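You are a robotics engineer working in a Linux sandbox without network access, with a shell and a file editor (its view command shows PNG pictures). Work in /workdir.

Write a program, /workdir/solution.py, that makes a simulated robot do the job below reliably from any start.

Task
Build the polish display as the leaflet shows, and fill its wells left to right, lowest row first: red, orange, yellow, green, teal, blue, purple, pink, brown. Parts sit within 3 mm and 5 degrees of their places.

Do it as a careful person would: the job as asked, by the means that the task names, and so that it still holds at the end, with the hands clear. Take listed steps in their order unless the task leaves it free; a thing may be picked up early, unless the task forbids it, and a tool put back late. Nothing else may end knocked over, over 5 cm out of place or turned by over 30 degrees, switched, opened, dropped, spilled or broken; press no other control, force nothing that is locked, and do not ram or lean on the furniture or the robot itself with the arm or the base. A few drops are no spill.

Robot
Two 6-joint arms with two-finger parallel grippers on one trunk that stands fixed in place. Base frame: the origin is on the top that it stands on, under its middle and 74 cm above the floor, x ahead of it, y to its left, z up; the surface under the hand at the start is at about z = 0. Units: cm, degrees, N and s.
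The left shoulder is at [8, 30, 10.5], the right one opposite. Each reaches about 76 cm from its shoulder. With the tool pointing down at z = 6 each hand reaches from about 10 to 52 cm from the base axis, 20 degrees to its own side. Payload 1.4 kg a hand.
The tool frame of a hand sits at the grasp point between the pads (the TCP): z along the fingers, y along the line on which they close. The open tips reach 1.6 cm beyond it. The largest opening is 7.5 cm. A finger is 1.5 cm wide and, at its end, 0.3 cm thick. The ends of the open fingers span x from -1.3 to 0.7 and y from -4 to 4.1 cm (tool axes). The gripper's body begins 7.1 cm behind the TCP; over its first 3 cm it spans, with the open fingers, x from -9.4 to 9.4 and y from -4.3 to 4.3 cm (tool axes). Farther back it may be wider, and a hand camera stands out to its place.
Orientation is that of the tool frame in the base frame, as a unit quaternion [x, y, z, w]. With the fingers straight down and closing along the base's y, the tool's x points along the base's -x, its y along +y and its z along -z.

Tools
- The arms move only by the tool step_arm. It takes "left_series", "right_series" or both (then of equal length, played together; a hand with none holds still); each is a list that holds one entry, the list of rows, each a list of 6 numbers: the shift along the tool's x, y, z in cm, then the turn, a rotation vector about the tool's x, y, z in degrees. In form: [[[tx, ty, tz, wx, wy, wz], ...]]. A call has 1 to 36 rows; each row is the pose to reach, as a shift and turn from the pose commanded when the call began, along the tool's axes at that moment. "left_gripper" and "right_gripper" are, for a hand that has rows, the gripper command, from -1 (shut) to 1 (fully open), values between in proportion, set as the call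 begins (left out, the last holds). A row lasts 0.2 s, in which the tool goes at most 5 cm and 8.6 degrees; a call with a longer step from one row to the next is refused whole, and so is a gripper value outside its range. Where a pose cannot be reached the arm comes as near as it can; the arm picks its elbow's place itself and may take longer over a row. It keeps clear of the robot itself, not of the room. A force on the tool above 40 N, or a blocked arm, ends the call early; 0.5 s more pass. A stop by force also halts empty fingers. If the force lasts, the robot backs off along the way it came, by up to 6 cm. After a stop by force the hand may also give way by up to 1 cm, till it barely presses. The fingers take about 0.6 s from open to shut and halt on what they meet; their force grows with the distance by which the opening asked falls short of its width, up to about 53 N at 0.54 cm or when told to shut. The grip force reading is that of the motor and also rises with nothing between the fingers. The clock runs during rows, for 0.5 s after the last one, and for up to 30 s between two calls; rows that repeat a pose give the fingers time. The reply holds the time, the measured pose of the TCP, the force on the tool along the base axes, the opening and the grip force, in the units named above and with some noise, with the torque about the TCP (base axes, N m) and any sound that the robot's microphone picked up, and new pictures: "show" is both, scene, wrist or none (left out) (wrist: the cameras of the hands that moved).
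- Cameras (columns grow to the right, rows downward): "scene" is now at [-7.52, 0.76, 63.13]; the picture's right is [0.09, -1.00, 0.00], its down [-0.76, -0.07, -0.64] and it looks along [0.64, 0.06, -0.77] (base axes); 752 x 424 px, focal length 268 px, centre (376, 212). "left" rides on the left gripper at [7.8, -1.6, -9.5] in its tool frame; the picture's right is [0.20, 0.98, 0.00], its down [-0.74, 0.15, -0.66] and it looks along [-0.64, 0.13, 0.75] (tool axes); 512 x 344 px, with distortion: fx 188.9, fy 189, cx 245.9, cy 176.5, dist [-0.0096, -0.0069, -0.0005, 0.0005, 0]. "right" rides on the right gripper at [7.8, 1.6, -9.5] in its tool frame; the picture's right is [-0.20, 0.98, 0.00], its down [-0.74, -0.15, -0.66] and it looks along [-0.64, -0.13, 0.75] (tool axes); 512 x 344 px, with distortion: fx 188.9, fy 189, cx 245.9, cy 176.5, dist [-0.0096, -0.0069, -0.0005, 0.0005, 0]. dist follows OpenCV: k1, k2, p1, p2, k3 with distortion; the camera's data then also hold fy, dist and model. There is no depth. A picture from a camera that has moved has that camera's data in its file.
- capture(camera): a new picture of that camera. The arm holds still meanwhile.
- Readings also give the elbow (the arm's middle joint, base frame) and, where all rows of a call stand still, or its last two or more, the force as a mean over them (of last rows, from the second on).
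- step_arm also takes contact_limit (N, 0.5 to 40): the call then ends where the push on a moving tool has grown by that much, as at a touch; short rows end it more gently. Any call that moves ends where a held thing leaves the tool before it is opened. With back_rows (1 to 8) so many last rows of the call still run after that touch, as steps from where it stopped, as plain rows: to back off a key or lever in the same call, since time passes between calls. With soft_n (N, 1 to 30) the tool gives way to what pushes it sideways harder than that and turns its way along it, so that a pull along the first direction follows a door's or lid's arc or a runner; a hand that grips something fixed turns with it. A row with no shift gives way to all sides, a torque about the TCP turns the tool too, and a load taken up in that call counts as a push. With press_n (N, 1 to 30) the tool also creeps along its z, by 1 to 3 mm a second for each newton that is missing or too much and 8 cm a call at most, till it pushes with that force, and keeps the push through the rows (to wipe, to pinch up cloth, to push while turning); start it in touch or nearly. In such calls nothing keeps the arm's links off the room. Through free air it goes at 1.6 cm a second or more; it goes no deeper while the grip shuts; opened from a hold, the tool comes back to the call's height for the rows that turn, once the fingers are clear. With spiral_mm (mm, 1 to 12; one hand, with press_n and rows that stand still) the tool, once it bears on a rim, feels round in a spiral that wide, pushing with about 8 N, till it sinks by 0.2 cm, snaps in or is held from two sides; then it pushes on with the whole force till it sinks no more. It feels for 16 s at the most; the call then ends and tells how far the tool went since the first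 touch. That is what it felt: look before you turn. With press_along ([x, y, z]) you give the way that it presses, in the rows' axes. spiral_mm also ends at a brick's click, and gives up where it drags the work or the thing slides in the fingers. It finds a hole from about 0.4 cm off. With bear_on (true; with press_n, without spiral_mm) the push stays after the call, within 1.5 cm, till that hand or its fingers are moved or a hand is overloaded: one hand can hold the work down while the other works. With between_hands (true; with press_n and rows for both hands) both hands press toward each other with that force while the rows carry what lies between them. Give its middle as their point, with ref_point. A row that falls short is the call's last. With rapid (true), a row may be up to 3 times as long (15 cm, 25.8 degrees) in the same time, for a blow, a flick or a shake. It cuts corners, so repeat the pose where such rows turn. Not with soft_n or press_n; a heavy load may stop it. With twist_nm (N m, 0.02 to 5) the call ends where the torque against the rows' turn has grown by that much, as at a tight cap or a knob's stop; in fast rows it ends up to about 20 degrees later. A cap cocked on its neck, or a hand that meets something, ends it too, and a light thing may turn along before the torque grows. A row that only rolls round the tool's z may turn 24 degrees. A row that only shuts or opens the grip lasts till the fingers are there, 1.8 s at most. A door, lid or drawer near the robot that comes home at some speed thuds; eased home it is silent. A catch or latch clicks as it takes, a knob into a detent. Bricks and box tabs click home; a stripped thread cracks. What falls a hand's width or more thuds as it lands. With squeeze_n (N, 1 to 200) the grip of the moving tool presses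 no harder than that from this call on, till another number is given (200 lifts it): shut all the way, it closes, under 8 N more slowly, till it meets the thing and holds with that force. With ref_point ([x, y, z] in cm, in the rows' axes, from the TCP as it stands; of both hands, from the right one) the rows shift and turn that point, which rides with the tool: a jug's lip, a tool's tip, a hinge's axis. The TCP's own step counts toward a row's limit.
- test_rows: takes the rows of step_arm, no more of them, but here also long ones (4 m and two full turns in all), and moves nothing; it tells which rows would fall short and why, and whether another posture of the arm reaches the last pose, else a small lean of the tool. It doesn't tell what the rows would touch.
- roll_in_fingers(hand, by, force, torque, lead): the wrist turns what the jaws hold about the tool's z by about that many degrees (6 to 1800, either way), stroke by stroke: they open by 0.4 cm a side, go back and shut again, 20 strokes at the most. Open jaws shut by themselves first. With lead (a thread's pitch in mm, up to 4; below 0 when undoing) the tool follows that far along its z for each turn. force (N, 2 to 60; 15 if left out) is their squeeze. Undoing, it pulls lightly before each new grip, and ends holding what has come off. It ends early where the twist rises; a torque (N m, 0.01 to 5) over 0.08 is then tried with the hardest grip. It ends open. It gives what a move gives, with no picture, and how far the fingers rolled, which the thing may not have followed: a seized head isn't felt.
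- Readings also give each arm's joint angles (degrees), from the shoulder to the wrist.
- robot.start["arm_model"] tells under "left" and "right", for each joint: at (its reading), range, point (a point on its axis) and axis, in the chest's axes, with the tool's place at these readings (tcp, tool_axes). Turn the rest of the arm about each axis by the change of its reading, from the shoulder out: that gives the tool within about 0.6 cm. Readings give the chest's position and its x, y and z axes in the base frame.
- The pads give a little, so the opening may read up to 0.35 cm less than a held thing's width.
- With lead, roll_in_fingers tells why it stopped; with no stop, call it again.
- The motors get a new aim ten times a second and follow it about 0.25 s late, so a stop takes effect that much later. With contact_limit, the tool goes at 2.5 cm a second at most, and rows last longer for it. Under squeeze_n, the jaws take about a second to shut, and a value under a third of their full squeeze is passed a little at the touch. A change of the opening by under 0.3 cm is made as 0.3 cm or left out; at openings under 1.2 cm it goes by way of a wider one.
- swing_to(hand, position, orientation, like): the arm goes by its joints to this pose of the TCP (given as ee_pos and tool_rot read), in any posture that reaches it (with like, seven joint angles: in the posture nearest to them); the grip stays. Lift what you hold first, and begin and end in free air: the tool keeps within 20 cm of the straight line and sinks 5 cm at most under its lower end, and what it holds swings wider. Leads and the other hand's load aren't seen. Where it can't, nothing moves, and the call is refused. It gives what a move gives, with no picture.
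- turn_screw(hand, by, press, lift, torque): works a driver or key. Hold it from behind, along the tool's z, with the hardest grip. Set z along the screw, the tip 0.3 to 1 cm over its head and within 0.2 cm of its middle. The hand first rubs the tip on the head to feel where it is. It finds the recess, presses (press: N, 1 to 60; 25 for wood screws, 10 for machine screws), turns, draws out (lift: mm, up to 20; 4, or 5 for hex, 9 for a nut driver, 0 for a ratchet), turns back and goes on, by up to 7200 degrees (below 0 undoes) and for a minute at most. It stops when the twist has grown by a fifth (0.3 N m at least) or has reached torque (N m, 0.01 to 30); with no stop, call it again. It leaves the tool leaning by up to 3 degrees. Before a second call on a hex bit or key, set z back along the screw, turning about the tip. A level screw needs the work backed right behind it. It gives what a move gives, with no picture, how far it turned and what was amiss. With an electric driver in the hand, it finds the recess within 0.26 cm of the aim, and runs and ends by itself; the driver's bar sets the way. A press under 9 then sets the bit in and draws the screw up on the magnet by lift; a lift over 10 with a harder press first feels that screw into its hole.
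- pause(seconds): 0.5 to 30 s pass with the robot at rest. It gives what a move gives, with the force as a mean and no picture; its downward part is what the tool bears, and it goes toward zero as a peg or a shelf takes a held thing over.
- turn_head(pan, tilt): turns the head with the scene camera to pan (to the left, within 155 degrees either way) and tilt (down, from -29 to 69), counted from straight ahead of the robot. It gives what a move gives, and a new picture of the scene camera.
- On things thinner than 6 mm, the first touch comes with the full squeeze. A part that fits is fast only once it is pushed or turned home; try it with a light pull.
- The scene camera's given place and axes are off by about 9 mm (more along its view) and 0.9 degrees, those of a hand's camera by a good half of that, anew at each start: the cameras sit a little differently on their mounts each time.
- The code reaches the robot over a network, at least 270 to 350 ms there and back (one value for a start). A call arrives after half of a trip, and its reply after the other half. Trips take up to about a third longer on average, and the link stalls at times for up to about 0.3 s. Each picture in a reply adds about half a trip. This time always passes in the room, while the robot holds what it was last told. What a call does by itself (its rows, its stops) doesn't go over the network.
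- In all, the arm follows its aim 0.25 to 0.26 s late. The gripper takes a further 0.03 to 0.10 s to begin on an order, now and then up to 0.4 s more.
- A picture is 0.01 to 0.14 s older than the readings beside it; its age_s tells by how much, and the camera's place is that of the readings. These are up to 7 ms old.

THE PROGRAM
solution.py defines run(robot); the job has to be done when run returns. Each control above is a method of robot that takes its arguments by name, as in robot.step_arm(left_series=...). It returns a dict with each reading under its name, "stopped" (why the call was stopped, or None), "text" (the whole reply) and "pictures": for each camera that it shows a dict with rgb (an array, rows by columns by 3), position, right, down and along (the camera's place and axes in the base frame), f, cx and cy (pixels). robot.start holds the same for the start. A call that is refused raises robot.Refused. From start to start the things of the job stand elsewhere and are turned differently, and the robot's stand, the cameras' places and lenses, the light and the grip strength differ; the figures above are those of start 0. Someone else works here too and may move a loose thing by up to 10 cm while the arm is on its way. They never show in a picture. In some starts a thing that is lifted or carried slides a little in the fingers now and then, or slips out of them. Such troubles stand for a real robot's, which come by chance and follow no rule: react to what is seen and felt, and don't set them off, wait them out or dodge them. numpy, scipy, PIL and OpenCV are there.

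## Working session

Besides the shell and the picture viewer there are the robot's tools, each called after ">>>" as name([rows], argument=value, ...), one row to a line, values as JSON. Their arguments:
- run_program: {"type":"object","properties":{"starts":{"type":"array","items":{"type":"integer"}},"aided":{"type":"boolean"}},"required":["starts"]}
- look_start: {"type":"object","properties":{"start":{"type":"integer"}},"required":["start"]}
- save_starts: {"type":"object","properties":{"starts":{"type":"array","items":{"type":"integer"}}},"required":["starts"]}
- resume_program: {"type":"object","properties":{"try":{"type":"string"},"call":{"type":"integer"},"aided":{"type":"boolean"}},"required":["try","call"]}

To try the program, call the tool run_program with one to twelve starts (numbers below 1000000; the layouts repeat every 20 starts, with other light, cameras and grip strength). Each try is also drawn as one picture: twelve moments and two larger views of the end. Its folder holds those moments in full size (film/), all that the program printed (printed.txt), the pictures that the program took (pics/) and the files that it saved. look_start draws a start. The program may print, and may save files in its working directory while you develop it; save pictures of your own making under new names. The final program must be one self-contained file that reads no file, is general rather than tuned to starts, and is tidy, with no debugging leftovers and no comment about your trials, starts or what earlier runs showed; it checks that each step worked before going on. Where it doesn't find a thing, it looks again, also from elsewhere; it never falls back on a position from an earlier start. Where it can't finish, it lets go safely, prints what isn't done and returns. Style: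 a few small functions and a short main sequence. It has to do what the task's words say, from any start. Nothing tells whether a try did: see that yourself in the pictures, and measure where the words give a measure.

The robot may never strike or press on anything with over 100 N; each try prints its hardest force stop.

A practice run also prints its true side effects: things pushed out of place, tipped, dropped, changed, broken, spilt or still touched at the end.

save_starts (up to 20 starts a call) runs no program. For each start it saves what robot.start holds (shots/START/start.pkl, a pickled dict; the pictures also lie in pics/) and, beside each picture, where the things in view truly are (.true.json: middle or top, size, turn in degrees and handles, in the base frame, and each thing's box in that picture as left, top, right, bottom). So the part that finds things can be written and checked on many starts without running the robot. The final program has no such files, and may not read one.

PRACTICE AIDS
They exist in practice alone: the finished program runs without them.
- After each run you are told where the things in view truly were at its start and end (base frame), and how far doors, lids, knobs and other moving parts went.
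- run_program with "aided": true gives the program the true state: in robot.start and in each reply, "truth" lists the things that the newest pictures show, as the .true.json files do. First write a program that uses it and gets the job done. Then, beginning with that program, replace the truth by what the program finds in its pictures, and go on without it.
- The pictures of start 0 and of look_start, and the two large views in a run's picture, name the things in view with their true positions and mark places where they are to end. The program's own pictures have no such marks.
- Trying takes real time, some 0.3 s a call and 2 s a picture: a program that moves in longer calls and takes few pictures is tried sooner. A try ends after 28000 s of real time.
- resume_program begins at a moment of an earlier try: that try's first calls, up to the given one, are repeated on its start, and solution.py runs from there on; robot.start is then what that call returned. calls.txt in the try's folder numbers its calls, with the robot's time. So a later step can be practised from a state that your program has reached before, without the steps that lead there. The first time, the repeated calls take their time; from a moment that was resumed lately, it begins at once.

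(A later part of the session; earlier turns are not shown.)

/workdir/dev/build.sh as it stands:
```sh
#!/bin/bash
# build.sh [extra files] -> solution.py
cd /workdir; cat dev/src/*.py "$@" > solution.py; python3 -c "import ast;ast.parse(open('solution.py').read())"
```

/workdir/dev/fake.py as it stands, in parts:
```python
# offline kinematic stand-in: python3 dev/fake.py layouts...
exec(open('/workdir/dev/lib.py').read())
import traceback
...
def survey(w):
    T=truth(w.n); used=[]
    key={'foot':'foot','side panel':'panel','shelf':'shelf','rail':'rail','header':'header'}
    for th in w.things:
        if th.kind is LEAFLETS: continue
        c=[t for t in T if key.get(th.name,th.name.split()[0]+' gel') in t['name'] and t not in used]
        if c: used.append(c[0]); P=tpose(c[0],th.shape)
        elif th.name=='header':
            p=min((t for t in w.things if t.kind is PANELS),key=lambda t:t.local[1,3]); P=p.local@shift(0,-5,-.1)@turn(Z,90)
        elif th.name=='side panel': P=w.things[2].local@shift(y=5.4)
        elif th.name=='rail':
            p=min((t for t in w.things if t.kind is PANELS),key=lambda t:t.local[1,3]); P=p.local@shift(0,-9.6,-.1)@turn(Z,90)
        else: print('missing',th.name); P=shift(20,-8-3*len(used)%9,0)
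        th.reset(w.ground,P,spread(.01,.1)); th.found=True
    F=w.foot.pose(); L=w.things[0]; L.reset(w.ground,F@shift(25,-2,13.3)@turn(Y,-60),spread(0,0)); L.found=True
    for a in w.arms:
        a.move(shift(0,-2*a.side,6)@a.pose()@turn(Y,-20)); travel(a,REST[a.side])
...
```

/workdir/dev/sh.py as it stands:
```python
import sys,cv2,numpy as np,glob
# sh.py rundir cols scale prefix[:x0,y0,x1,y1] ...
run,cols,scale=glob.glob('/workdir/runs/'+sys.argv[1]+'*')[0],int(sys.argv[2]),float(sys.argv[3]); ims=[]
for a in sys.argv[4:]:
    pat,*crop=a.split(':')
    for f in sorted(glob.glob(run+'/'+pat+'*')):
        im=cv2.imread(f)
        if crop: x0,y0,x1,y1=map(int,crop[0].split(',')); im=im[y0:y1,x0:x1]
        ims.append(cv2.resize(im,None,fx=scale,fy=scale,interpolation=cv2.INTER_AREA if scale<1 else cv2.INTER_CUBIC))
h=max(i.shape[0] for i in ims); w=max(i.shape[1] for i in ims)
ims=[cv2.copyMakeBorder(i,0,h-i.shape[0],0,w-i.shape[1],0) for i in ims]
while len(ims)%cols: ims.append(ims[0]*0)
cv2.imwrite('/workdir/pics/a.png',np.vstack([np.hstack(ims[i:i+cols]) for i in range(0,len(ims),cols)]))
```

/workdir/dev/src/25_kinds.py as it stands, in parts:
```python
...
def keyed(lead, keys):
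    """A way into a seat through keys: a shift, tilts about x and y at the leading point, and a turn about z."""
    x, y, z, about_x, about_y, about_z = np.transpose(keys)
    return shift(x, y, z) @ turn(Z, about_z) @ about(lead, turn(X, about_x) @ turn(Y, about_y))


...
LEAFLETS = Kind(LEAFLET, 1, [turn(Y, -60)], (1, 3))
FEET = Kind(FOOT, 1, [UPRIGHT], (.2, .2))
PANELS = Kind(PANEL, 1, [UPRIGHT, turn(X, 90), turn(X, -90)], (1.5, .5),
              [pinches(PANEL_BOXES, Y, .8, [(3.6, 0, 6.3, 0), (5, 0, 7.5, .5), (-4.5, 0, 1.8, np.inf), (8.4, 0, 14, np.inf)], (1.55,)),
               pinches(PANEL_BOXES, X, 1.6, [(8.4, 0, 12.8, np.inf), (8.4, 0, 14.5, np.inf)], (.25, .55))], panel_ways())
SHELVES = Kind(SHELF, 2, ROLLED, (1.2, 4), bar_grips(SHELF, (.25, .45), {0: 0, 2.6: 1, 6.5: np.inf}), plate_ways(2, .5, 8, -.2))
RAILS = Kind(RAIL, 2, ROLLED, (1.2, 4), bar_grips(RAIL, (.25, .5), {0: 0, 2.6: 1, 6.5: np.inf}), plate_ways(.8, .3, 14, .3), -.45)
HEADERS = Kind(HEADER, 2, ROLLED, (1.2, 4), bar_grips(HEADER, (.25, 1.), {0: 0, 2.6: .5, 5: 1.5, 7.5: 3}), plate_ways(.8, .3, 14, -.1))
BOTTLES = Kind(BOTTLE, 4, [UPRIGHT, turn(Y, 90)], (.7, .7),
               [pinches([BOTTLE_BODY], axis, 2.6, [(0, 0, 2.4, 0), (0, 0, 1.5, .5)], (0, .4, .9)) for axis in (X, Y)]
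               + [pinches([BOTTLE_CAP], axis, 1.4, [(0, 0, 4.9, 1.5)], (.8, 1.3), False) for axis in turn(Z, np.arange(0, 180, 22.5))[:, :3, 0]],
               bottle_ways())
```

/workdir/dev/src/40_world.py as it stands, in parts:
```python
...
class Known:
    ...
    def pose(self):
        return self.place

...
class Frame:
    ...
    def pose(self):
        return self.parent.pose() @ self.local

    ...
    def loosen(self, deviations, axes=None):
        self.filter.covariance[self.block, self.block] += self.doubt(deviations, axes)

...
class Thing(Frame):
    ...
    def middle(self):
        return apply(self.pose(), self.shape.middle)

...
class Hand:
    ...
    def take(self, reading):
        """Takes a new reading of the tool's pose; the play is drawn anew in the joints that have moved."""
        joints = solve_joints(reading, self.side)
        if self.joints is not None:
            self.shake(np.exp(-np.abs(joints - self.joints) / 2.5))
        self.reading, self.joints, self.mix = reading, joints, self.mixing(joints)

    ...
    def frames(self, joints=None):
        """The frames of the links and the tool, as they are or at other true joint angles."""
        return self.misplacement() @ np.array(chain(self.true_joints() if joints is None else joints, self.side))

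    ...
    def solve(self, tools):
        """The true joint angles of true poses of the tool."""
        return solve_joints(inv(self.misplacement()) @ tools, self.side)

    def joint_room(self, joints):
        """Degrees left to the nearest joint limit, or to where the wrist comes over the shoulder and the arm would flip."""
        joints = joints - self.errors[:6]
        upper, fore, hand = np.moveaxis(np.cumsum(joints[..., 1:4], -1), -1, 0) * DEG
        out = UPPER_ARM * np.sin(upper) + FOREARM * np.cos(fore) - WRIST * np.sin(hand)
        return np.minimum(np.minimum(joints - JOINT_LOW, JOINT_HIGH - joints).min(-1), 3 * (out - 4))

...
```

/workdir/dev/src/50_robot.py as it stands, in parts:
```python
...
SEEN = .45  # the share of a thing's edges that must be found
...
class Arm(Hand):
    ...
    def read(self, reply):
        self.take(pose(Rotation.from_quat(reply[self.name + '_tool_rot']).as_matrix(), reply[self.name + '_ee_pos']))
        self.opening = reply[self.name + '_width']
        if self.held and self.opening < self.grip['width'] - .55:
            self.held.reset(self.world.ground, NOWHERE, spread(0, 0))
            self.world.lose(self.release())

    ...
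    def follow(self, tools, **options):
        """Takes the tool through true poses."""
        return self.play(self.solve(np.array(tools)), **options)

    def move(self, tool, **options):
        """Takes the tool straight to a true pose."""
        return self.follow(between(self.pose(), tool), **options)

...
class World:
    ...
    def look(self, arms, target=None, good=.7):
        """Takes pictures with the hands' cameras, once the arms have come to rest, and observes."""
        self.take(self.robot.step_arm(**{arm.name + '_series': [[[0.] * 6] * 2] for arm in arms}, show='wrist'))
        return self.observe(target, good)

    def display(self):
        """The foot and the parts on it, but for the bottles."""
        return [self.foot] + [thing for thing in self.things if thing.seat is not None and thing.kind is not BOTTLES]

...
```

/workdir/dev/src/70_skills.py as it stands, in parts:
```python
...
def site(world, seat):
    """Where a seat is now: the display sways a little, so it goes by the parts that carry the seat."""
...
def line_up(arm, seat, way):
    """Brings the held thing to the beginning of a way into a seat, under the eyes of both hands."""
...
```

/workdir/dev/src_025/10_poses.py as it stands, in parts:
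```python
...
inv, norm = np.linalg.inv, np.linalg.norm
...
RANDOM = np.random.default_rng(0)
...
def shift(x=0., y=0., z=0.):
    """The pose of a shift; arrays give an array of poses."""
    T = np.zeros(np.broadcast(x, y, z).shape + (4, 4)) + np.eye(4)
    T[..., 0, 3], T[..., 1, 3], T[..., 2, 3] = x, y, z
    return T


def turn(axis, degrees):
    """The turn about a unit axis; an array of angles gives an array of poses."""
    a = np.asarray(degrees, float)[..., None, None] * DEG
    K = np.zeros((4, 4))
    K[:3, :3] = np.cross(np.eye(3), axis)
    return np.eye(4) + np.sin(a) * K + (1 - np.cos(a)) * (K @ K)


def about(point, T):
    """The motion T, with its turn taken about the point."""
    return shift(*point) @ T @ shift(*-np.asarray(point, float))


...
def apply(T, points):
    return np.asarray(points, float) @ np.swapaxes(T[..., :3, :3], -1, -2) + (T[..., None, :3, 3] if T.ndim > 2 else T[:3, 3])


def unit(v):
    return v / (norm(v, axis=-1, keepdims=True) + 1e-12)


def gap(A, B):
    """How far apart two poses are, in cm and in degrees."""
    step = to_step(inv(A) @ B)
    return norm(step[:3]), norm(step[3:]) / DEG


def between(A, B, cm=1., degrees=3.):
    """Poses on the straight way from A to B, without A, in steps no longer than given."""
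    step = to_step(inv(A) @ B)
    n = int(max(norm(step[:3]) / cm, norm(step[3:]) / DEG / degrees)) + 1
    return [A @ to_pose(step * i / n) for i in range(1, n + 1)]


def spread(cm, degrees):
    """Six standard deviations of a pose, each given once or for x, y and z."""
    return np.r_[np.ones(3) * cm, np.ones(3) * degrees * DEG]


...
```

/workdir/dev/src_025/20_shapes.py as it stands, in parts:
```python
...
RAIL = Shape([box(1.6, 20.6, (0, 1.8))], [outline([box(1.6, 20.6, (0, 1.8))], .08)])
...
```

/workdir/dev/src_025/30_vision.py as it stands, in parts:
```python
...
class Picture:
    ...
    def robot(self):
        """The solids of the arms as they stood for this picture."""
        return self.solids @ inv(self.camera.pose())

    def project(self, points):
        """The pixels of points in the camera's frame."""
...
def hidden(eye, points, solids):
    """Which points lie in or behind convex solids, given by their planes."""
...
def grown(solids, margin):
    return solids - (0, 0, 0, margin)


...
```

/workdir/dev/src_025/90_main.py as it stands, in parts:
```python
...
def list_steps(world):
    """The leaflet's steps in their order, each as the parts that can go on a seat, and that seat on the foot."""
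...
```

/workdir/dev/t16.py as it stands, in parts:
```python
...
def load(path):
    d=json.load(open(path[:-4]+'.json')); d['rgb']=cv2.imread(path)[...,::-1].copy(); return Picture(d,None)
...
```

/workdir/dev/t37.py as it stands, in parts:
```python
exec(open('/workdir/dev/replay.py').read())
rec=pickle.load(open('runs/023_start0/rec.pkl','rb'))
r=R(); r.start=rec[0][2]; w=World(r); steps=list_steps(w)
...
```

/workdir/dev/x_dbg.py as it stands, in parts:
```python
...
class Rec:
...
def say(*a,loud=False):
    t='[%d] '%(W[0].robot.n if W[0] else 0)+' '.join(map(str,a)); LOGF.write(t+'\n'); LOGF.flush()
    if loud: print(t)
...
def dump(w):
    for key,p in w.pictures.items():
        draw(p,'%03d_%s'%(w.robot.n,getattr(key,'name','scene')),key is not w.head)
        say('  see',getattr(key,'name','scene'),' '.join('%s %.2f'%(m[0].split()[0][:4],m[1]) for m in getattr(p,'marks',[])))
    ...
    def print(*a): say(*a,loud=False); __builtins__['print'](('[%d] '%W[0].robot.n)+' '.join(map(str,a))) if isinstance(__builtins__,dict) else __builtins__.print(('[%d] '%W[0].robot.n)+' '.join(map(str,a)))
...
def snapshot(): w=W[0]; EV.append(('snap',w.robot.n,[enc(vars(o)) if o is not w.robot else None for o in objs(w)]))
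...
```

```bash
cd /workdir && cat > dev/state.py <<'EOF'
# ---- dev only: restoring a World from a snapshot (needs src)
import pickle
KINDS=dict(LEAFLETS=LEAFLETS,FEET=FEET,PANELS=PANELS,SHELVES=SHELVES,RAILS=RAILS,HEADERS=HEADERS,BOTTLES=BOTTLES)
def objs(w): return [w,w.ground,w.neck,w.head,w.filter,w.robot]+[x for a in w.arms for x in (a,a.stand,a.mount,a.camera)]+w.things
def enc_(w,x):
    for i,o in enumerate(objs(w)):
        if o is x: return ('@obj',i)
    for n,k in KINDS.items():
        if x is k: return ('@kind',n)
        if x is k.shape: return ('@shape',n)
    if isinstance(x,Picture): return None
    if isinstance(x,dict): return {a:enc_(w,b) for a,b in x.items() if a not in ('pictures','blocks','lens')}
    if isinstance(x,(list,tuple)): return type(x)(enc_(w,b) for b in x)
    return x.copy() if isinstance(x,(np.ndarray,np.void)) else x
def dec(w,x):
    if isinstance(x,tuple) and len(x)==2 and isinstance(x[0],str) and x[0][:1]=='@':
        return objs(w)[x[1]] if x[0]=='@obj' else KINDS[x[1]] if x[0]=='@kind' else KINDS[x[1]].shape
    if isinstance(x,dict): return {a:dec(w,b) for a,b in x.items() if a!='lens'}
    if isinstance(x,(list,tuple)): return type(x)(dec(w,b) for b in x)
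    return x.copy() if isinstance(x,np.ndarray) else x
def get_state(w): return [enc_(w,vars(o)) if o is not w.robot else None for o in objs(w)]
def set_state(w,S):
    D=[dec(w,s) for s in S]
    for o,d in zip(objs(w),D):
        if d is not None: vars(o).update(d)
EOF
cat > dev/rp.py <<'EOF'
# offline replay of the estimator: exec this, then  for w,n,target,res in replay('026_start4'): ...
exec(open('/workdir/dev/lib.py').read()); exec(open('/workdir/dev/state.py').read())
class Dummy:
    def __init__(s,start): s.start=start
_fit=World.fit
def _dfit(self,picture,frame,edges,tones,least=SEEN):
    share=_fit(self,picture,frame,edges,tones,least)
    if len(edges)>=15: picture.__dict__.setdefault('marks',[]).append((getattr(frame,'name','?'),share,frame,edges))
    return share
World.fit=_dfit
def overlay(p,name='',k=2,flip=True):
    im=cv2.resize((255*(np.clip(p.rgb[...,::-1],0,255)/255.)**.75).astype(np.uint8),None,fx=k,fy=k,interpolation=cv2.INTER_CUBIC)
    for _,share,frame,edges in {m[2]:m for m in getattr(p,'marks',[])}.values():
        b=p.project(apply(inv(p.camera.pose())@frame.pose(),edges[:,:3]))
        for q in b: cv2.circle(im,tuple(int(round(v*16)) for v in np.clip((q+.5)*k-.5,-9e3,9e3)),10,(0,0,255) if share>SEEN else (255,0,255),-1,cv2.LINE_AA,4)
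    if flip: im=cv2.rotate(im,cv2.ROTATE_180)
    cv2.putText(im,name,(5,22),0,.7,(0,200,0),2); return im
def shares(w): return ' | '.join(getattr(k,'name','scene')[0]+': '+' '.join('%s %.2f'%(m[0][:4],m[1]) for m in getattr(p,'marks',[])) for k,p in w.pictures.items())
def load_run(run):
    d=glob.glob('/workdir/runs/'+run+'*')[0]
    return pickle.load(open(d+'/rec.pkl','rb')),pickle.load(open(d+'/events.pkl','rb'))
def replay(run,first=0,last=9999,before=None):
    """yields after each observe; w.truth is the newest truth"""
    L,EV=load_run(run); w=World(Dummy(L[0][2])); w.steps=list_steps(w); w.L=L; w.truth=[]
    at=max([i for i,e in enumerate(EV) if e[0]=='snap' and e[1]<=first] or [0])
    for e in EV[at:]:
        if e[1]>last: break
        if e[0]=='snap': set_state(w,e[2]); continue
        name,n,o,a,k,seats=e; o,a,k=dec(w,o),dec(w,a),dec(w,k)
        for t,s in zip(w.things,seats): t.seat=s
        if name=='take':
            w.take(L[n][2]); w.truth=L[n][2].get('truth') or w.truth; continue
        if name=='release' and not o.held: continue
        if name=='observe' and before: before(w,n,a)
        r=getattr(o,name)(*a,**k)
        if name=='observe': yield w,n,a[0] if a else None,r
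    w.done=True; yield w,-1,None,None
def true_of(w,thing,truth=None):
    key={'side panel':'panel'}.get(thing.name,thing.name.split()[0]+(' gel' if thing.kind is BOTTLES else ''))
    return min((t for t in truth or w.truth if key in t['name']),key=lambda t:norm(thing.middle()-t['centre']),default=None)
def error(w,thing):
    """error of the centre (foot axes) and the yaw, relative to the foot"""
    t=true_of(w,thing); f=true_of(w,w.foot) or true_of(w,w.foot,w.L[0][2]['truth'])
    if t is None or norm(thing.middle()-t['centre'])>4: return None
    F=shift(*f['centre'])@turn(Z,f['yaw']+90)@shift(z=-.9); E=inv(w.foot.pose())@thing.pose()
    d=apply(E,thing.shape.middle)-apply(inv(F),t['centre'])
    yaw=np.degrees(np.arctan2(-E[0,1],E[1,1]))-(t['yaw']-f['yaw'])
    return np.r_[d,(yaw+45)%90-45,np.degrees(np.arccos(np.clip(E[2,2],-1,1)))-t['tilt']]
EOF
cat > dev/t40.py <<'EOF'
exec(open('/workdir/dev/rp.py').read())
import resource
for run in sys.argv[1:]:
    t0=time.time(); R={}
    for w,n,t,r in replay(run):
        if t is None or norm((t.middle()-w.foot.middle())[:2])>13 or t.parent is w.ground or len(w.pictures)<2: continue
        e=error(w,t)
        if e is not None and t.pose()[2,2]>.9: R.setdefault((t.name.split()[-1],'held' if t.parent in w.arms else 'set'),[]).append(e)
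    print(run,'%.0fs'%(time.time()-t0),resource.getrusage(0).ru_maxrss//1024,'MB')
    for k,v in R.items(): v=np.array(v); print('  %-18s n%3d'%(' '.join(k),len(v)),'mean',v.mean(0),'rms',np.sqrt((v**2).mean(0)),'max',np.abs(v).max(0))
EOF
export OMP_NUM_THREADS=1 OPENBLAS_NUM_THREADS=1; (python3 dev/t40.py 026_start4 026_start7 > /tmp/a.txt 2>&1 & python3 dev/t40.py 026_start8 026_start9 > /tmp/b.txt 2>&1; wait); cat /tmp/a.txt /tmp/b.txt
```

```text
026_start4 44s 402 MB
  panel held         n  8 mean [-0.03  0.11 -0.02  0.74  0.21] rms [0.06 0.12 0.09 0.78 0.44] max [0.09 0.16 0.24 0.96 0.9 ]
  panel set          n  2 mean [-0.03  0.07 -0.05 -0.13  0.11] rms [0.04 0.08 0.05 0.14 0.12] max [0.06 0.1  0.06 0.17 0.15]
  shelf held         n 11 mean [-0.03  0.1   0.04  0.41  0.21] rms [0.06 0.12 0.07 0.63 0.61] max [0.14 0.21 0.11 1.11 1.39]
  shelf set          n  3 mean [-0.08  0.03 -0.02 -0.    0.21] rms [0.09 0.04 0.03 0.09 0.22] max [0.1  0.06 0.04 0.13 0.27]
  rail held          n  4 mean [-0.09 -0.06  0.22  0.22 -0.06] rms [0.1  0.07 0.22 0.24 0.13] max [0.14 0.13 0.25 0.3  0.23]
  rail set           n  1 mean [ 0.02 -0.02  0.    0.04  0.26] rms [0.02 0.02 0.   0.04 0.26] max [0.02 0.02 0.   0.04 0.26]
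  bottle held        n 37 mean [ 0.01  0.07 -0.05 -0.41  0.67] rms [0.07 0.1  0.09 1.14 1.48] max [0.14 0.27 0.3  2.83 3.36]
  bottle set         n  9 mean [-0.03  0.06 -0.   -0.23  0.1 ] rms [0.05 0.07 0.04 0.67 0.11] max [0.09 0.11 0.07 1.04 0.17]
026_start7 47s 625 MB
  panel held         n 11 mean [-0.01  0.09  0.02  0.8   0.32] rms [0.1  0.1  0.07 0.98 0.78] max [0.15 0.14 0.16 1.5  2.4 ]
  panel set          n  2 mean [-0.01  0.07 -0.07  0.48  0.2 ] rms [0.05 0.07 0.08 0.71 0.22] max [0.06 0.07 0.12 1.   0.3 ]
  shelf held         n 15 mean [0.03 0.04 0.02 0.13 0.09] rms [0.04 0.06 0.04 0.34 0.37] max [0.07 0.11 0.1  0.88 1.05]
  shelf set          n  3 mean [ 0.01  0.01 -0.01  0.    0.26] rms [0.02 0.08 0.02 0.1  0.29] max [0.03 0.09 0.03 0.13 0.4 ]
  rail held          n  4 mean [ 0.07 -0.04 -0.17  0.05 -1.67] rms [0.07 0.05 0.17 0.2  1.76] max [0.11 0.09 0.2  0.25 2.43]
  rail set           n  1 mean [-0.03 -0.01  0.01  0.14  0.27] rms [0.03 0.01 0.01 0.14 0.27] max [0.03 0.01 0.01 0.14 0.27]
  bottle held        n 43 mean [ 0.05  0.03 -0.05  0.63  0.25] rms [0.13 0.08 0.23 1.42 1.85] max [0.44 0.16 0.71 3.23 4.65]
  bottle set         n  9 mean [-0.    0.01  0.01  0.67  0.12] rms [0.05 0.05 0.02 0.82 0.13] max [0.08 0.09 0.05 1.04 0.23]
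026_start8 40s 386 MB
  panel held         n  9 mean [ 0.09  0.07 -0.02  0.02  0.28] rms [0.1  0.08 0.09 0.3  0.77] max [0.13 0.16 0.26 0.51 2.19]
  panel set          n  2 mean [ 0.06  0.05 -0.04 -0.07  0.23] rms [0.06 0.05 0.04 0.07 0.24] max [0.06 0.07 0.05 0.09 0.31]
  shelf held         n 14 mean [ 0.07  0.   -0.   -0.39  0.31] rms [0.08 0.04 0.04 0.55 0.47] max [0.12 0.07 0.1  0.92 1.06]
  shelf set          n  3 mean [ 0.03  0.01 -0.01 -0.03  0.19] rms [0.03 0.03 0.02 0.05 0.21] max [0.05 0.06 0.03 0.08 0.28]
  rail held          n  3 mean [0.01 0.02 0.05 0.13 1.51] rms [0.01 0.02 0.1  0.29 1.82] max [0.01 0.03 0.13 0.47 2.93]
  rail set           n  1 mean [-0.02  0.02  0.02  0.06  0.11] rms [0.02 0.02 0.02 0.06 0.11] max [0.02 0.02 0.02 0.06 0.11]
  bottle held        n 36 mean [ 0.08 -0.01  0.02 -0.76  1.53] rms [0.15 0.11 0.06 1.51 3.7 ] max [0.55 0.26 0.21 3.39 9.05]
  bottle set         n  9 mean [ 0.01 -0.02 -0.01 -0.21  0.09] rms [0.02 0.05 0.03 0.46 0.11] max [0.04 0.08 0.06 1.   0.23]
026_start9 45s 610 MB
  panel held         n 10 mean [ 0.07  0.11 -0.01  0.64 -0.  ] rms [0.1  0.12 0.05 0.77 0.62] max [0.22 0.16 0.08 1.43 0.86]
  panel set          n  2 mean [ 0.    0.06 -0.06 -0.18  0.17] rms [0.04 0.06 0.06 0.19 0.18] max [0.05 0.07 0.07 0.24 0.22]
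  shelf held         n 13 mean [0.03 0.07 0.03 0.11 0.45] rms [0.05 0.08 0.04 0.23 0.6 ] max [0.09 0.12 0.07 0.48 1.  ]
  shelf set          n  3 mean [ 0.    0.05 -0.    0.01  0.21] rms [0.02 0.07 0.01 0.02 0.21] max [0.03 0.11 0.01 0.02 0.24]
  rail held          n  5 mean [ 0.07  0.03 -0.05 -0.09  2.46] rms [0.08 0.05 0.07 0.3  2.66] max [0.11 0.08 0.12 0.55 3.41]
  rail set           n  1 mean [ 0.03 -0.07  0.03  0.05  0.21] rms [0.03 0.07 0.03 0.05 0.21] max [0.03 0.07 0.03 0.05 0.21]
  bottle held        n 34 mean [0.08 0.07 0.02 0.09 0.41] rms [0.1  0.09 0.07 1.63 1.48] max [0.24 0.26 0.14 4.18 3.56]
  bottle set         n  9 mean [-0.01 -0.   -0.   -0.    0.1 ] rms [0.06 0.06 0.02 0.66 0.11] max [0.1  0.08 0.05 1.04 0.17]
```

```bash
cd /workdir && python3 dev/sh.py 026_start9 2 0.75 d467_right d467_left d469_right d469_left
```

```text
(no output)
```

View /workdir/pics/a.png

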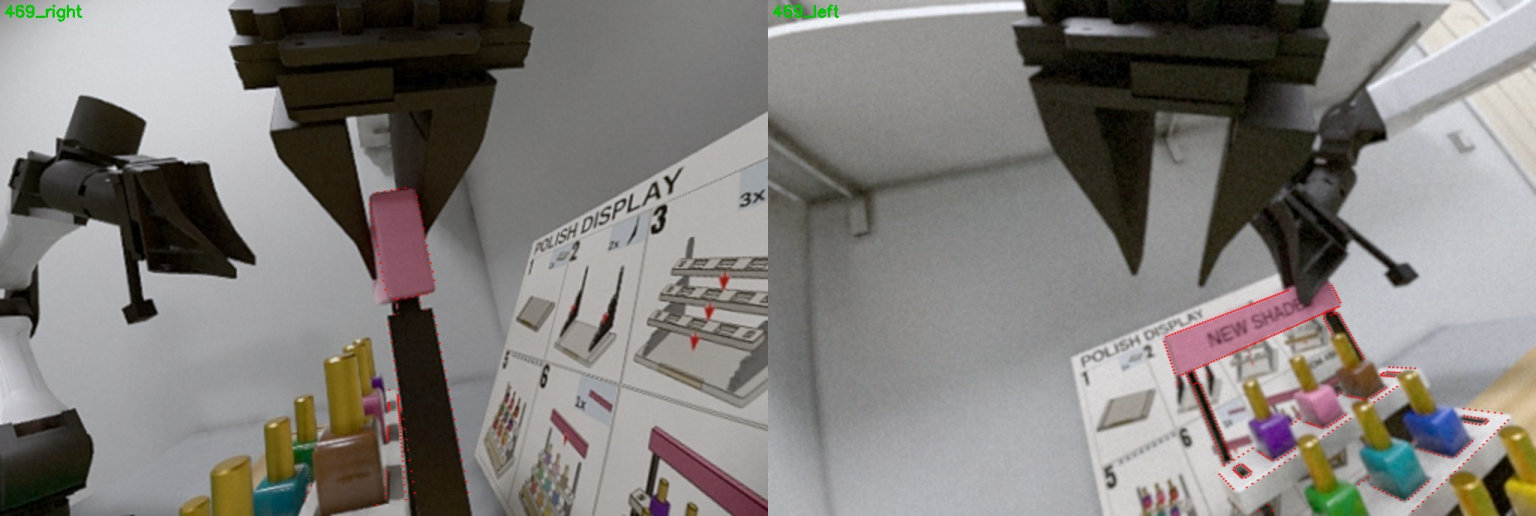

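```bash
cd /workdir && cat > dev/dump.py <<'EOF'
# dump.py RUN CALL -> /workdir/state.pkl
exec(open('/workdir/dev/rp.py').read())
for w,n,t,r in replay(sys.argv[1],0,int(sys.argv[2])): pass
pickle.dump(get_state(w),open('/workdir/state_%s_%s.pkl'%(sys.argv[1],sys.argv[2]),'wb')); print([(t.name,t.seat is not None) for t in w.things if t.kind.loose and t.seat is None],[a.held and a.held.name for a in w.arms])
EOF
cat > dev/x_resume.py <<'EOF'
# ---- dev only: start from a dumped state
def resumed(robot,path):
    w=World(robot); steps=list_steps(w); set_state(w,pickle.load(open(path,'rb'))); w.surveying=False
    for things,seat in steps:
        for t in things:
            if t.seat is not None and np.allclose(t.seat,seat): t.seat=seat
    for a in w.arms: a.read(robot.start); a.command=a.reading; a.free_moves=0; a.pressing=False
    snapshot(); w.look(w.arms); return w,steps
EOF
cat > dev/x_h1.py <<'EOF'
KEEP=False
def hway(lean,amp,inset=.3,tilt=14,zs=(1.05,1,.9,.8),push=.5):
    """lean>0: the +y end is lower"""
    K=[(-inset,0,2.8,0,-tilt,0),(-inset,0,zs[0],0,-tilt,0),(-inset,amp,zs[1],0,-tilt,0),(-inset,-amp,zs[2],0,-tilt,0),(-inset,.67*amp,zs[3],0,-tilt,0),(-inset,0,zs[3],0,-tilt,0),
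       (push,0,.7,0,-tilt,.7),(push,0,.6,0,-tilt,-.7),(.4,0,.4,0,-2,0),(0,0,-.1,0,-1.5,0)]
    K=np.array(K,float); K[:,3]=-lean
    return keyed((-.4,-8.8*np.sign(lean),0),K)
VARIANTS={'l2':hway(2,.6),'l3.5':hway(3.5,.6),'l2.5a1':hway(2.5,1.,inset=.4,zs=(1.15,1.1,1,1),push=.7),'base':hway(0,.6)}
def run(robot):
    w,steps=resumed(robot,STATE); seat=steps[-1][1]; thing=w.things[-1]; arm=thing.parent; R={}
    flip=turn(Z,180) if (inv(w.foot.pose())@arm.frames(arm.solve(site(w,seat)@inv(thing.local)))[6])[1,2]*arm.side>0 or arm.joint_room(arm.solve(site(w,seat)@inv(thing.local)))<0 else np.eye(4)
    try:
      for rep in range(REPS):
        for name,way in VARIANTS.items():
            way=way@flip; line_up(arm,seat,way)
            err=shift(*RANDOM.normal(size=3)*.08)@about((0,-6,0),turn(Z,RANDOM.normal()*.3))
            keys=site(w,seat)@err@way@inv(thing.local)
            arm.follow([T for pair in zip(keys,keys[1:]) for T in between(*pair,.25,1.5)],pressing=True,contact_limit=25)
            for part in w.display()[1:]: part.loosen(spread((0,.1,0),(.5,0,0)) if part.kind is PANELS else spread((0,.15,0),0))
            thing.loosen(spread((.15,.03,.15),(1.5,2.5,1.5)),arm.pose()); w.look(w.arms,thing)
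            E=inv(site(w,seat))@thing.pose()@flip; ends=apply(E,[(0,-8.8,0),(0,8.8,0)])-[(0,-8.8,0),(0,8.8,0)]
            ok=ends[:,2].max()<.7; R.setdefault(name,[]).append(int(ok))
            say(name,'OK ' if ok else 'BAD',ends[0].round(2),ends[1].round(2),'err',err[:3,3].round(2),'pivot %.0f'%gap(inv(thing.local),arm.grip['pose'])[1],loud=True)
            arm.move(shift(z=3.5)@arm.pose())
    finally: print(R)
EOF
export OMP_NUM_THREADS=1 OPENBLAS_NUM_THREADS=1; python3 dev/dump.py 026_start9 451 & python3 dev/dump.py 026_start7 490; wait; echo "STATE='/workdir/state_026_start9_451.pkl'; REPS=4" > /tmp/cfg.py; dev/build.sh dev/x_dbg.py dev/state.py dev/x_resume.py dev/x_h1.py /tmp/cfg.py; sed -n 449,453p runs/026_start9/calls.txt
```

```text
[('header', False)] [None, 'header']
[('header', False)] [None, 'header']
449 1384.1 s step_arm
450 1385.7 s step_arm
451 1388.2 s step_arm
452 1392.8 s step_arm
453 1395.0 s step_arm
```

>>> resume_program(try="026_start9", call=451, aided=true)

```text
start 9: the program ran to its end; ended at 1838 s after 205 calls; force stops 0; side effects: riser sign is still touched; picture: runs/027_start9/film.png
truly, at the start (base frame, cm): marble display foot middle [37.5, 15.7, 0.9], turned -90.0 degrees; stepped side panel middle [33.7, 53.1, 11.0], turned -86.0 degrees; stepped side panel middle [34.1, 47.7, 11.0], turned -86.0 degrees; white display shelf middle [35.2, 32.6, 1.6], turned 4.0 degrees; square red gel bottle middle [54.8, -11.4, 1.3], turned -75.0 degrees; square orange gel bottle middle [32.1, -25.4, 4.0], turned -90.0 degrees; square yellow gel bottle middle [48.9, -27.6, 4.0], turned 72.0 degrees; white display shelf middle [37.3, -5.0, 1.6], turned 0.0 degrees; square green gel bottle middle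 [42.5, -25.4, 4.0], turned -90.0 degrees; square teal gel bottle middle [12.9, -18.0, 3.2], turned 156.0 degrees; square blue gel bottle middle [42.5, -19.2, 4.0], turned -90.0 degrees; white display shelf middle [37.3, -12.2, 1.6], turned 0.0 degrees; square purple gel bottle middle [37.3, -25.4, 4.0], turned -90.0 degrees; square pink gel bottle middle [32.1, -19.2, 4.0], turned -90.0 degrees; square brown gel bottle middle [15.3, -11.3, 3.2], turned -85.0 degrees; gold front rail middle [34.8, 38.1, 1.7], turned 4.0 degrees
truly, at the end (base frame, cm): marble display foot middle [37.5, 15.7, 0.9], turned -90.0 degrees; stepped side panel middle [37.5, 6.9, 10.6], turned -90.0 degrees; stepped side panel middle [37.6, 24.5, 10.6], turned -90.0 degrees; white display shelf middle [42.6, 15.7, 11.8], turned -90.0 degrees; square red gel bottle middle [32.7, 20.9, 7.8], turned 0.0 degrees; square orange gel bottle middle [32.6, 15.8, 7.8], turned 0.0 degrees; square yellow gel bottle middle [32.6, 10.5, 7.8], turned -179.0 degrees; white display shelf middle [37.6, 15.7, 8.3], turned -90.0 degrees; square green gel bottle middle [37.7, 20.9, 11.3], turned -90.0 degrees; square teal gel bottle middle [37.6, 15.7, 11.3], turned -89.0 degrees; square blue gel bottle middle [37.6, 10.5, 11.3], turned -90.0 degrees; white display shelf middle [32.6, 15.7, 4.8], turned 90.0 degrees; square purple gel bottle middle [42.7, 20.9, 14.8], turned 0.0 degrees; square pink gel bottle middle [42.7, 15.6, 14.8], turned -1.0 degrees; square brown gel bottle middle [42.6, 10.4, 14.8], turned 0.0 degrees; gold front rail middle [29.1, 15.8, 3.5], turned -90.0 degrees
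[13] [13] l2 OK  [-0.01  0.45  0.35] [-0.68  0.44  0.53] err [ 0.03  0.05 -0.11] pivot 3
[26] [26] l3.5 OK  [-0.    0.49  0.59] [-0.79  0.47  0.53] err [-0.07  0.11  0.13] pivot 3
[41] [41] l2.5a1 OK  [-0.01  0.54  0.41] [-0.87  0.52  0.52] err [-0.08  0.06 -0.08] pivot 4
[54] [54] base BAD [-0.1   0.72  0.98] [-0.62  0.69  1.68] err [0.01 0.04 0.01] pivot 5
[63] [63] l2 BAD [-0.07  0.68  0.87] [-0.08  0.68  0.72] err [ 0.04 -0.09 -0.06] pivot 7
[78] [78] l3.5 OK  [-0.01  0.57  0.54] [-0.88  0.55  0.52] err [-0.03  0.07 -0.05] pivot 4
[93] [93] l2.5a1 OK  [0.08 0.   0.26] [ 0.02 -0.   -0.08] err [ 0.05  0.04 -0.03] pivot 2
[102] [102] base OK  [-0.07  0.6   0.27] [-1.    0.58  0.61] err [-0.06  0.17 -0.  ] pivot 4
[115] [115] l2 OK  [-0.03  0.57  0.34] [-0.95  0.55  0.56] err [ 0.11 -0.   -0.07] pivot 4
[124] [124] l3.5 OK  [-0.05  0.61  0.54] [-0.94  0.59  0.55] err [ 0.06  0.05 -0.15] pivot 5
[137] [137] l2.5a1 OK  [-0.07  0.55  0.55] [-0.94  0.53  0.52] err [0.11 0.01 0.08] pivot 5
[152] [152] base OK  [-0.04  0.45  0.05] [-0.76  0.43  0.66] err [ 0.07 -0.08 -0.11] pivot 3
[165] [165] l2 OK  [-0.06  0.53  0.32] [-0.78  0.51  0.61] err [-0.05  0.02 -0.05] pivot 4
[178] [178] l3.5 OK  [-0.03  0.53  0.53] [-0.81  0.51  0.62] err [0.   0.02 0.04] pivot 4
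[191] [191] l2.5a1 OK  [-0.04  0.38  0.49] [-0.65  0.37  0.28] err [-0.05 -0.04 -0.04] pivot 3
[204] [204] base OK  [ 0.03 -0.09  0.01] [ 0.13 -0.09 -0.04] err [0.13 0.11 0.03] pivot 1
[205] {'l2': [1, 0, 1, 1], 'l3.5': [1, 1, 1, 1], 'l2.5a1': [1, 1, 1, 1], 'base': [0, 1, 1, 1]}
```

```bash
cd /workdir && grep "^\[\(11\|13\|24\|26\)\]" runs/027_start9/log.txt | cut -c1-200; python3 dev/sh.py 027_start9 3 1.5 d013_right:380,200,700,520 d013_left:500,330,860,650 d026_right:380,200,700,520 d026_left:500,330,860,650 d093_right:380,200,700,520 d093_left:500,330,860,650
```

```text
[13]   see left shel 0.73 rail 0.78 shel 0.94 shel 0.67 side 0.85 side 0.82 foot 0.80 head 0.71 head 0.81 head 0.84 head 0.79 head 0.81
[13]   see right shel 0.60 side 0.96 side 1.00 head 0.72 head 0.33 head 0.37 head 0.43 head 0.36
[13]    target header [  0.68 176.  ] -
[13] l2 OK  [-0.01  0.45  0.35] [-0.68  0.44  0.53] err [ 0.03  0.05 -0.11] pivot 3
[13] [13] l2 OK  [-0.01  0.45  0.35] [-0.68  0.44  0.53] err [ 0.03  0.05 -0.11] pivot 3
[26]   see left shel 0.77 rail 0.79 shel 0.96 shel 0.64 side 0.89 side 0.79 foot 0.79 head 0.75
[26]   see right shel 0.62 side 0.96 side 0.97 head 0.73
[26]    target header [  0.71 175.  ] -
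[26] l3.5 OK  [-0.    0.49  0.59] [-0.79  0.47  0.53] err [-0.07  0.11  0.13] pivot 3
[26] [26] l3.5 OK  [-0.    0.49  0.59] [-0.79  0.47  0.53] err [-0.07  0.11  0.13] pivot 3
```

View /workdir/pics/a.png

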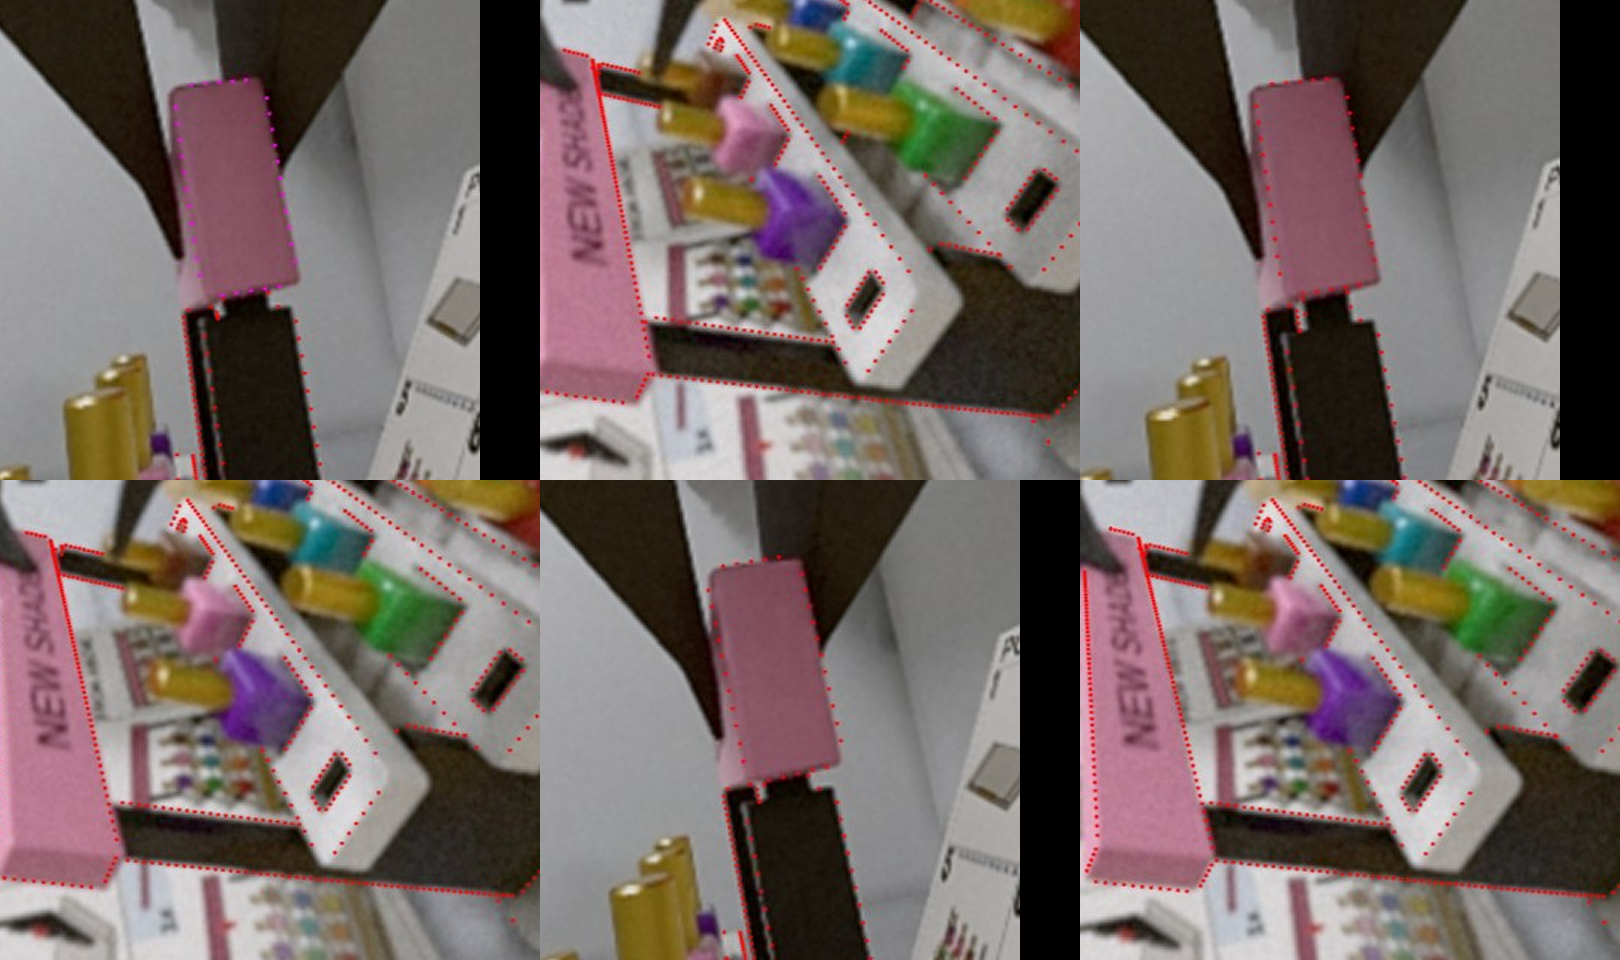

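```bash
cd /workdir; cat > dev/t41.py <<'EOF'
# t41.py VARIANT runs... : estimator variants against truth
exec(open('/workdir/dev/rp.py').read())
V=sys.argv[1]
if os.path.exists('/workdir/dev/v_%s.py'%V.split(':')[0]): ARG=[float(x) for x in V.split(':')[1:]]; exec(open('/workdir/dev/v_%s.py'%V.split(':')[0]).read())
R={}; S={}
for run in sys.argv[2:]:
    for w,n,t,r in replay(run):
        if t is None: continue
        k=t.name.split()[-1]
        if t.parent is w.ground:
            S.setdefault(k,[]).append(r[0]); e=error(w,t)
            if e is not None: R.setdefault(k+' pick',[]).append(np.r_[e[:3],0,0])
            continue
        if norm((t.middle()-w.foot.middle())[:2])>13 or len(w.pictures)<2: continue
        e=error(w,t)
        if e is not None and t.pose()[2,2]>.9 and t.parent in w.arms: R.setdefault(k+' held',[]).append(e); S.setdefault(k+' held',[]).append(r[0])
pickle.dump((R,S),open('/tmp/t41_%s.pkl'%sys.argv[2],'wb'))
EOF
cat > dev/cmp.sh <<'EOF'
#!/bin/bash
# cmp.sh VARIANT...   (RUNS_A / RUNS_B in env)
export OMP_NUM_THREADS=1 OPENBLAS_NUM_THREADS=1; cd /workdir
A=${RUNS_A:-"026_start4 026_start7"}; B=${RUNS_B:-"026_start8 026_start9"}
for v in "$@"; do rm -f /tmp/t41_*.pkl; (python3 dev/t41.py $v $A & python3 dev/t41.py $v $B; wait); echo "== $v"; python3 - <<'PY'
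import glob,pickle,numpy as np
np.set_printoptions(precision=2,suppress=True,linewidth=170); R={};S={}
for f in glob.glob('/tmp/t41_*.pkl'):
    r,s=pickle.load(open(f,'rb'))
    for k in r: R.setdefault(k,[]).extend(r[k])
    for k in s: S.setdefault(k,[]).extend(s[k])
for k,v in sorted(R.items()):
    v=np.array(v); d=np.linalg.norm(v[:,:3],axis=1); s=S.get(k) or S.get(k.split()[0])
    if len(v)>6: print('  %-12s n%3d rms'%(k,len(v)),np.sqrt((v**2).mean(0)),'d p50 %.2f p90 %.2f max %.2f'%(*np.percentile(d,[50,90]),d.max()),'share p10 %.2f p50 %.2f'%tuple(np.percentile(s,[10,50])))
PY
done
EOF
chmod +x dev/cmp.sh
cat > dev/v_drop.py <<'EOF'
def seen_edges(shape, eye):
    e = shape.edges
    place, along, face1, face2, radius, is_rim = e[:, :3], e[:, 3:6], e[:, 6:9], e[:, 9:12], e[:, 12:13], e[:, 14] > 0
    view = unit(eye - place)
    facing1, facing2 = ((face * view).sum(1) for face in (face1, face2))
    g = np.where((e[:,15]>0)|(shape is RAIL), ARG[0], 0); low=np.minimum(g,ARG[1])
    out = unit(np.cross(along, view))
    out *= np.sign((out * (face1 + face2)).sum(1))[:, None]
    out[is_rim] = face2[is_rim]
    place = place + radius * out
    shows = np.where(is_rim, facing1 > .15, (np.minimum(facing1,facing2) < low) & (np.maximum(facing1,facing2)>g)) & (np.abs((along * view).sum(1)) < .97)
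    shows[shows] = ~hidden(eye, place[shows] + .03 * out[shows], grown(shape.planes, -.05 - .6 * radius.max()))
    return np.c_[place, along, -out, e[:, 13]][shows]
EOF
cat > dev/v_both.py <<'EOF'
def seen_edges(shape, eye):
    e = shape.edges
    place, along, face1, face2, radius, is_rim = e[:, :3], e[:, 3:6], e[:, 6:9], e[:, 9:12], e[:, 12:13], e[:, 14] > 0
    view = unit(eye - place)
    facing1, facing2 = ((face * view).sum(1) for face in (face1, face2))
    g = np.where((e[:,15]>0)|(shape is RAIL), ARG[0], 0); lo,hi=np.minimum(facing1,facing2),np.maximum(facing1,facing2)
    out = unit(np.cross(along, view))
    out *= np.sign((out * (face1 + face2)).sum(1))[:, None]
    out[is_rim] = face2[is_rim]
    place = place + radius * out
    shows = np.where(is_rim, facing1 > .15, (lo<0)&(hi>np.minimum(g,ARG[1])) | (lo<g)&(hi>g)) & (np.abs((along * view).sum(1)) < .97)
    shows[shows] = ~hidden(eye, place[shows] + .03 * out[shows], grown(shape.planes, -.05 - .6 * radius.max()))
    return np.c_[place, along, -out, e[:, 13]][shows]
EOF
dev/cmp.sh base drop:.4:0.1 drop:0:0 both:.4:.12
```

```text
== base
  bottle held  n150 rms [0.12 0.1  0.14 1.43 2.3 ] d p50 0.11 p90 0.26 max 0.80 share p10 0.43 p50 0.64
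  bottle pick  n144 rms [0.25 0.21 0.09 0.   0.  ] d p50 0.25 p90 0.47 max 1.09 share p10 0.44 p50 0.64
  panel held   n 38 rms [0.09 0.11 0.08 0.76 0.68] d p50 0.16 p90 0.20 max 0.28 share p10 0.66 p50 0.75
  panel pick   n 29 rms [0.2  0.07 0.07 0.   0.  ] d p50 0.18 p90 0.29 max 0.56 share p10 0.68 p50 0.76
  rail held    n 16 rms [0.08 0.05 0.15 0.26 1.9 ] d p50 0.15 p90 0.26 max 0.28 share p10 0.52 p50 0.72
  rail pick    n 14 rms [0.17 0.04 0.02 0.   0.  ] d p50 0.12 p90 0.27 max 0.27 share p10 0.65 p50 0.80
  shelf held   n 53 rms [0.06 0.08 0.05 0.46 0.51] d p50 0.09 p90 0.15 max 0.22 share p10 0.67 p50 0.80
  shelf pick   n 41 rms [0.16 0.04 0.08 0.   0.  ] d p50 0.14 p90 0.27 max 0.30 share p10 0.75 p50 0.87
== drop:.4:0.1
  bottle held  n150 rms [0.09 0.09 0.08 1.38 1.93] d p50 0.11 p90 0.22 max 0.56 share p10 0.46 p50 0.64
  bottle pick  n144 rms [0.23 0.24 0.1  0.   0.  ] d p50 0.25 p90 0.42 max 1.47 share p10 0.41 p50 0.65
  panel held   n 38 rms [0.09 0.1  0.09 0.84 0.43] d p50 0.14 p90 0.18 max 0.38 share p10 0.67 p50 0.77
  panel pick   n 29 rms [0.21 0.07 0.08 0.   0.  ] d p50 0.17 p90 0.40 max 0.48 share p10 0.61 p50 0.77
  rail held    n 16 rms [0.06 0.07 0.17 0.37 1.2 ] d p50 0.16 p90 0.29 max 0.37 share p10 0.45 p50 0.60
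  rail pick    n 10 rms [0.13 0.05 0.01 0.   0.  ] d p50 0.13 p90 0.16 max 0.17 share p10 0.67 p50 0.78
  shelf held   n 53 rms [0.06 0.08 0.05 0.46 0.5 ] d p50 0.09 p90 0.16 max 0.25 share p10 0.67 p50 0.80
  shelf pick   n 42 rms [0.15 0.04 0.07 0.   0.  ] d p50 0.15 p90 0.25 max 0.27 share p10 0.77 p50 0.87
== drop:0:0
  bottle held  n150 rms [0.11 0.1  0.1  1.85 2.08] d p50 0.13 p90 0.27 max 0.55 share p10 0.39 p50 0.56
  bottle pick  n144 rms [0.43 0.19 0.13 0.   0.  ] d p50 0.32 p90 0.61 max 2.55 share p10 0.45 p50 0.62
  panel held   n 38 rms [0.09 0.09 0.09 1.05 0.54] d p50 0.13 p90 0.23 max 0.29 share p10 0.61 p50 0.68
  panel pick   n 29 rms [0.21 0.1  0.35 0.   0.  ] d p50 0.22 p90 0.87 max 0.89 share p10 0.47 p50 0.62
  rail held    n 16 rms [0.07 0.05 0.14 0.28 1.92] d p50 0.14 p90 0.24 max 0.26 share p10 0.53 p50 0.72
  rail pick    n 14 rms [0.2  0.03 0.01 0.   0.  ] d p50 0.16 p90 0.29 max 0.29 share p10 0.64 p50 0.77
  shelf held   n 53 rms [0.06 0.08 0.05 0.48 0.53] d p50 0.09 p90 0.15 max 0.25 share p10 0.67 p50 0.80
  shelf pick   n 42 rms [0.16 0.04 0.06 0.   0.  ] d p50 0.14 p90 0.27 max 0.31 share p10 0.78 p50 0.87
== both:.4:.12
  bottle held  n150 rms [0.1  0.09 0.06 1.41 1.33] d p50 0.12 p90 0.25 max 0.37 share p10 0.44 p50 0.59
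  bottle pick  n144 rms [0.29 0.14 0.09 0.   0.  ] d p50 0.25 p90 0.39 max 1.35 share p10 0.43 p50 0.61
  panel held   n 38 rms [0.09 0.11 0.06 0.71 0.41] d p50 0.15 p90 0.20 max 0.31 share p10 0.64 p50 0.71
  panel pick   n 29 rms [0.16 0.06 0.08 0.   0.  ] d p50 0.14 p90 0.27 max 0.35 share p10 0.66 p50 0.73
  rail held    n 16 rms [0.07 0.08 0.16 0.29 1.06] d p50 0.14 p90 0.28 max 0.36 share p10 0.50 p50 0.71
  rail pick    n 14 rms [0.13 0.04 0.01 0.   0.  ] d p50 0.13 p90 0.15 max 0.15 share p10 0.65 p50 0.80
  shelf held   n 53 rms [0.06 0.07 0.04 0.44 0.5 ] d p50 0.09 p90 0.15 max 0.18 share p10 0.67 p50 0.80
  shelf pick   n 41 rms [0.16 0.04 0.08 0.   0.  ] d p50 0.14 p90 0.27 max 0.30 share p10 0.77 p50 0.87
```

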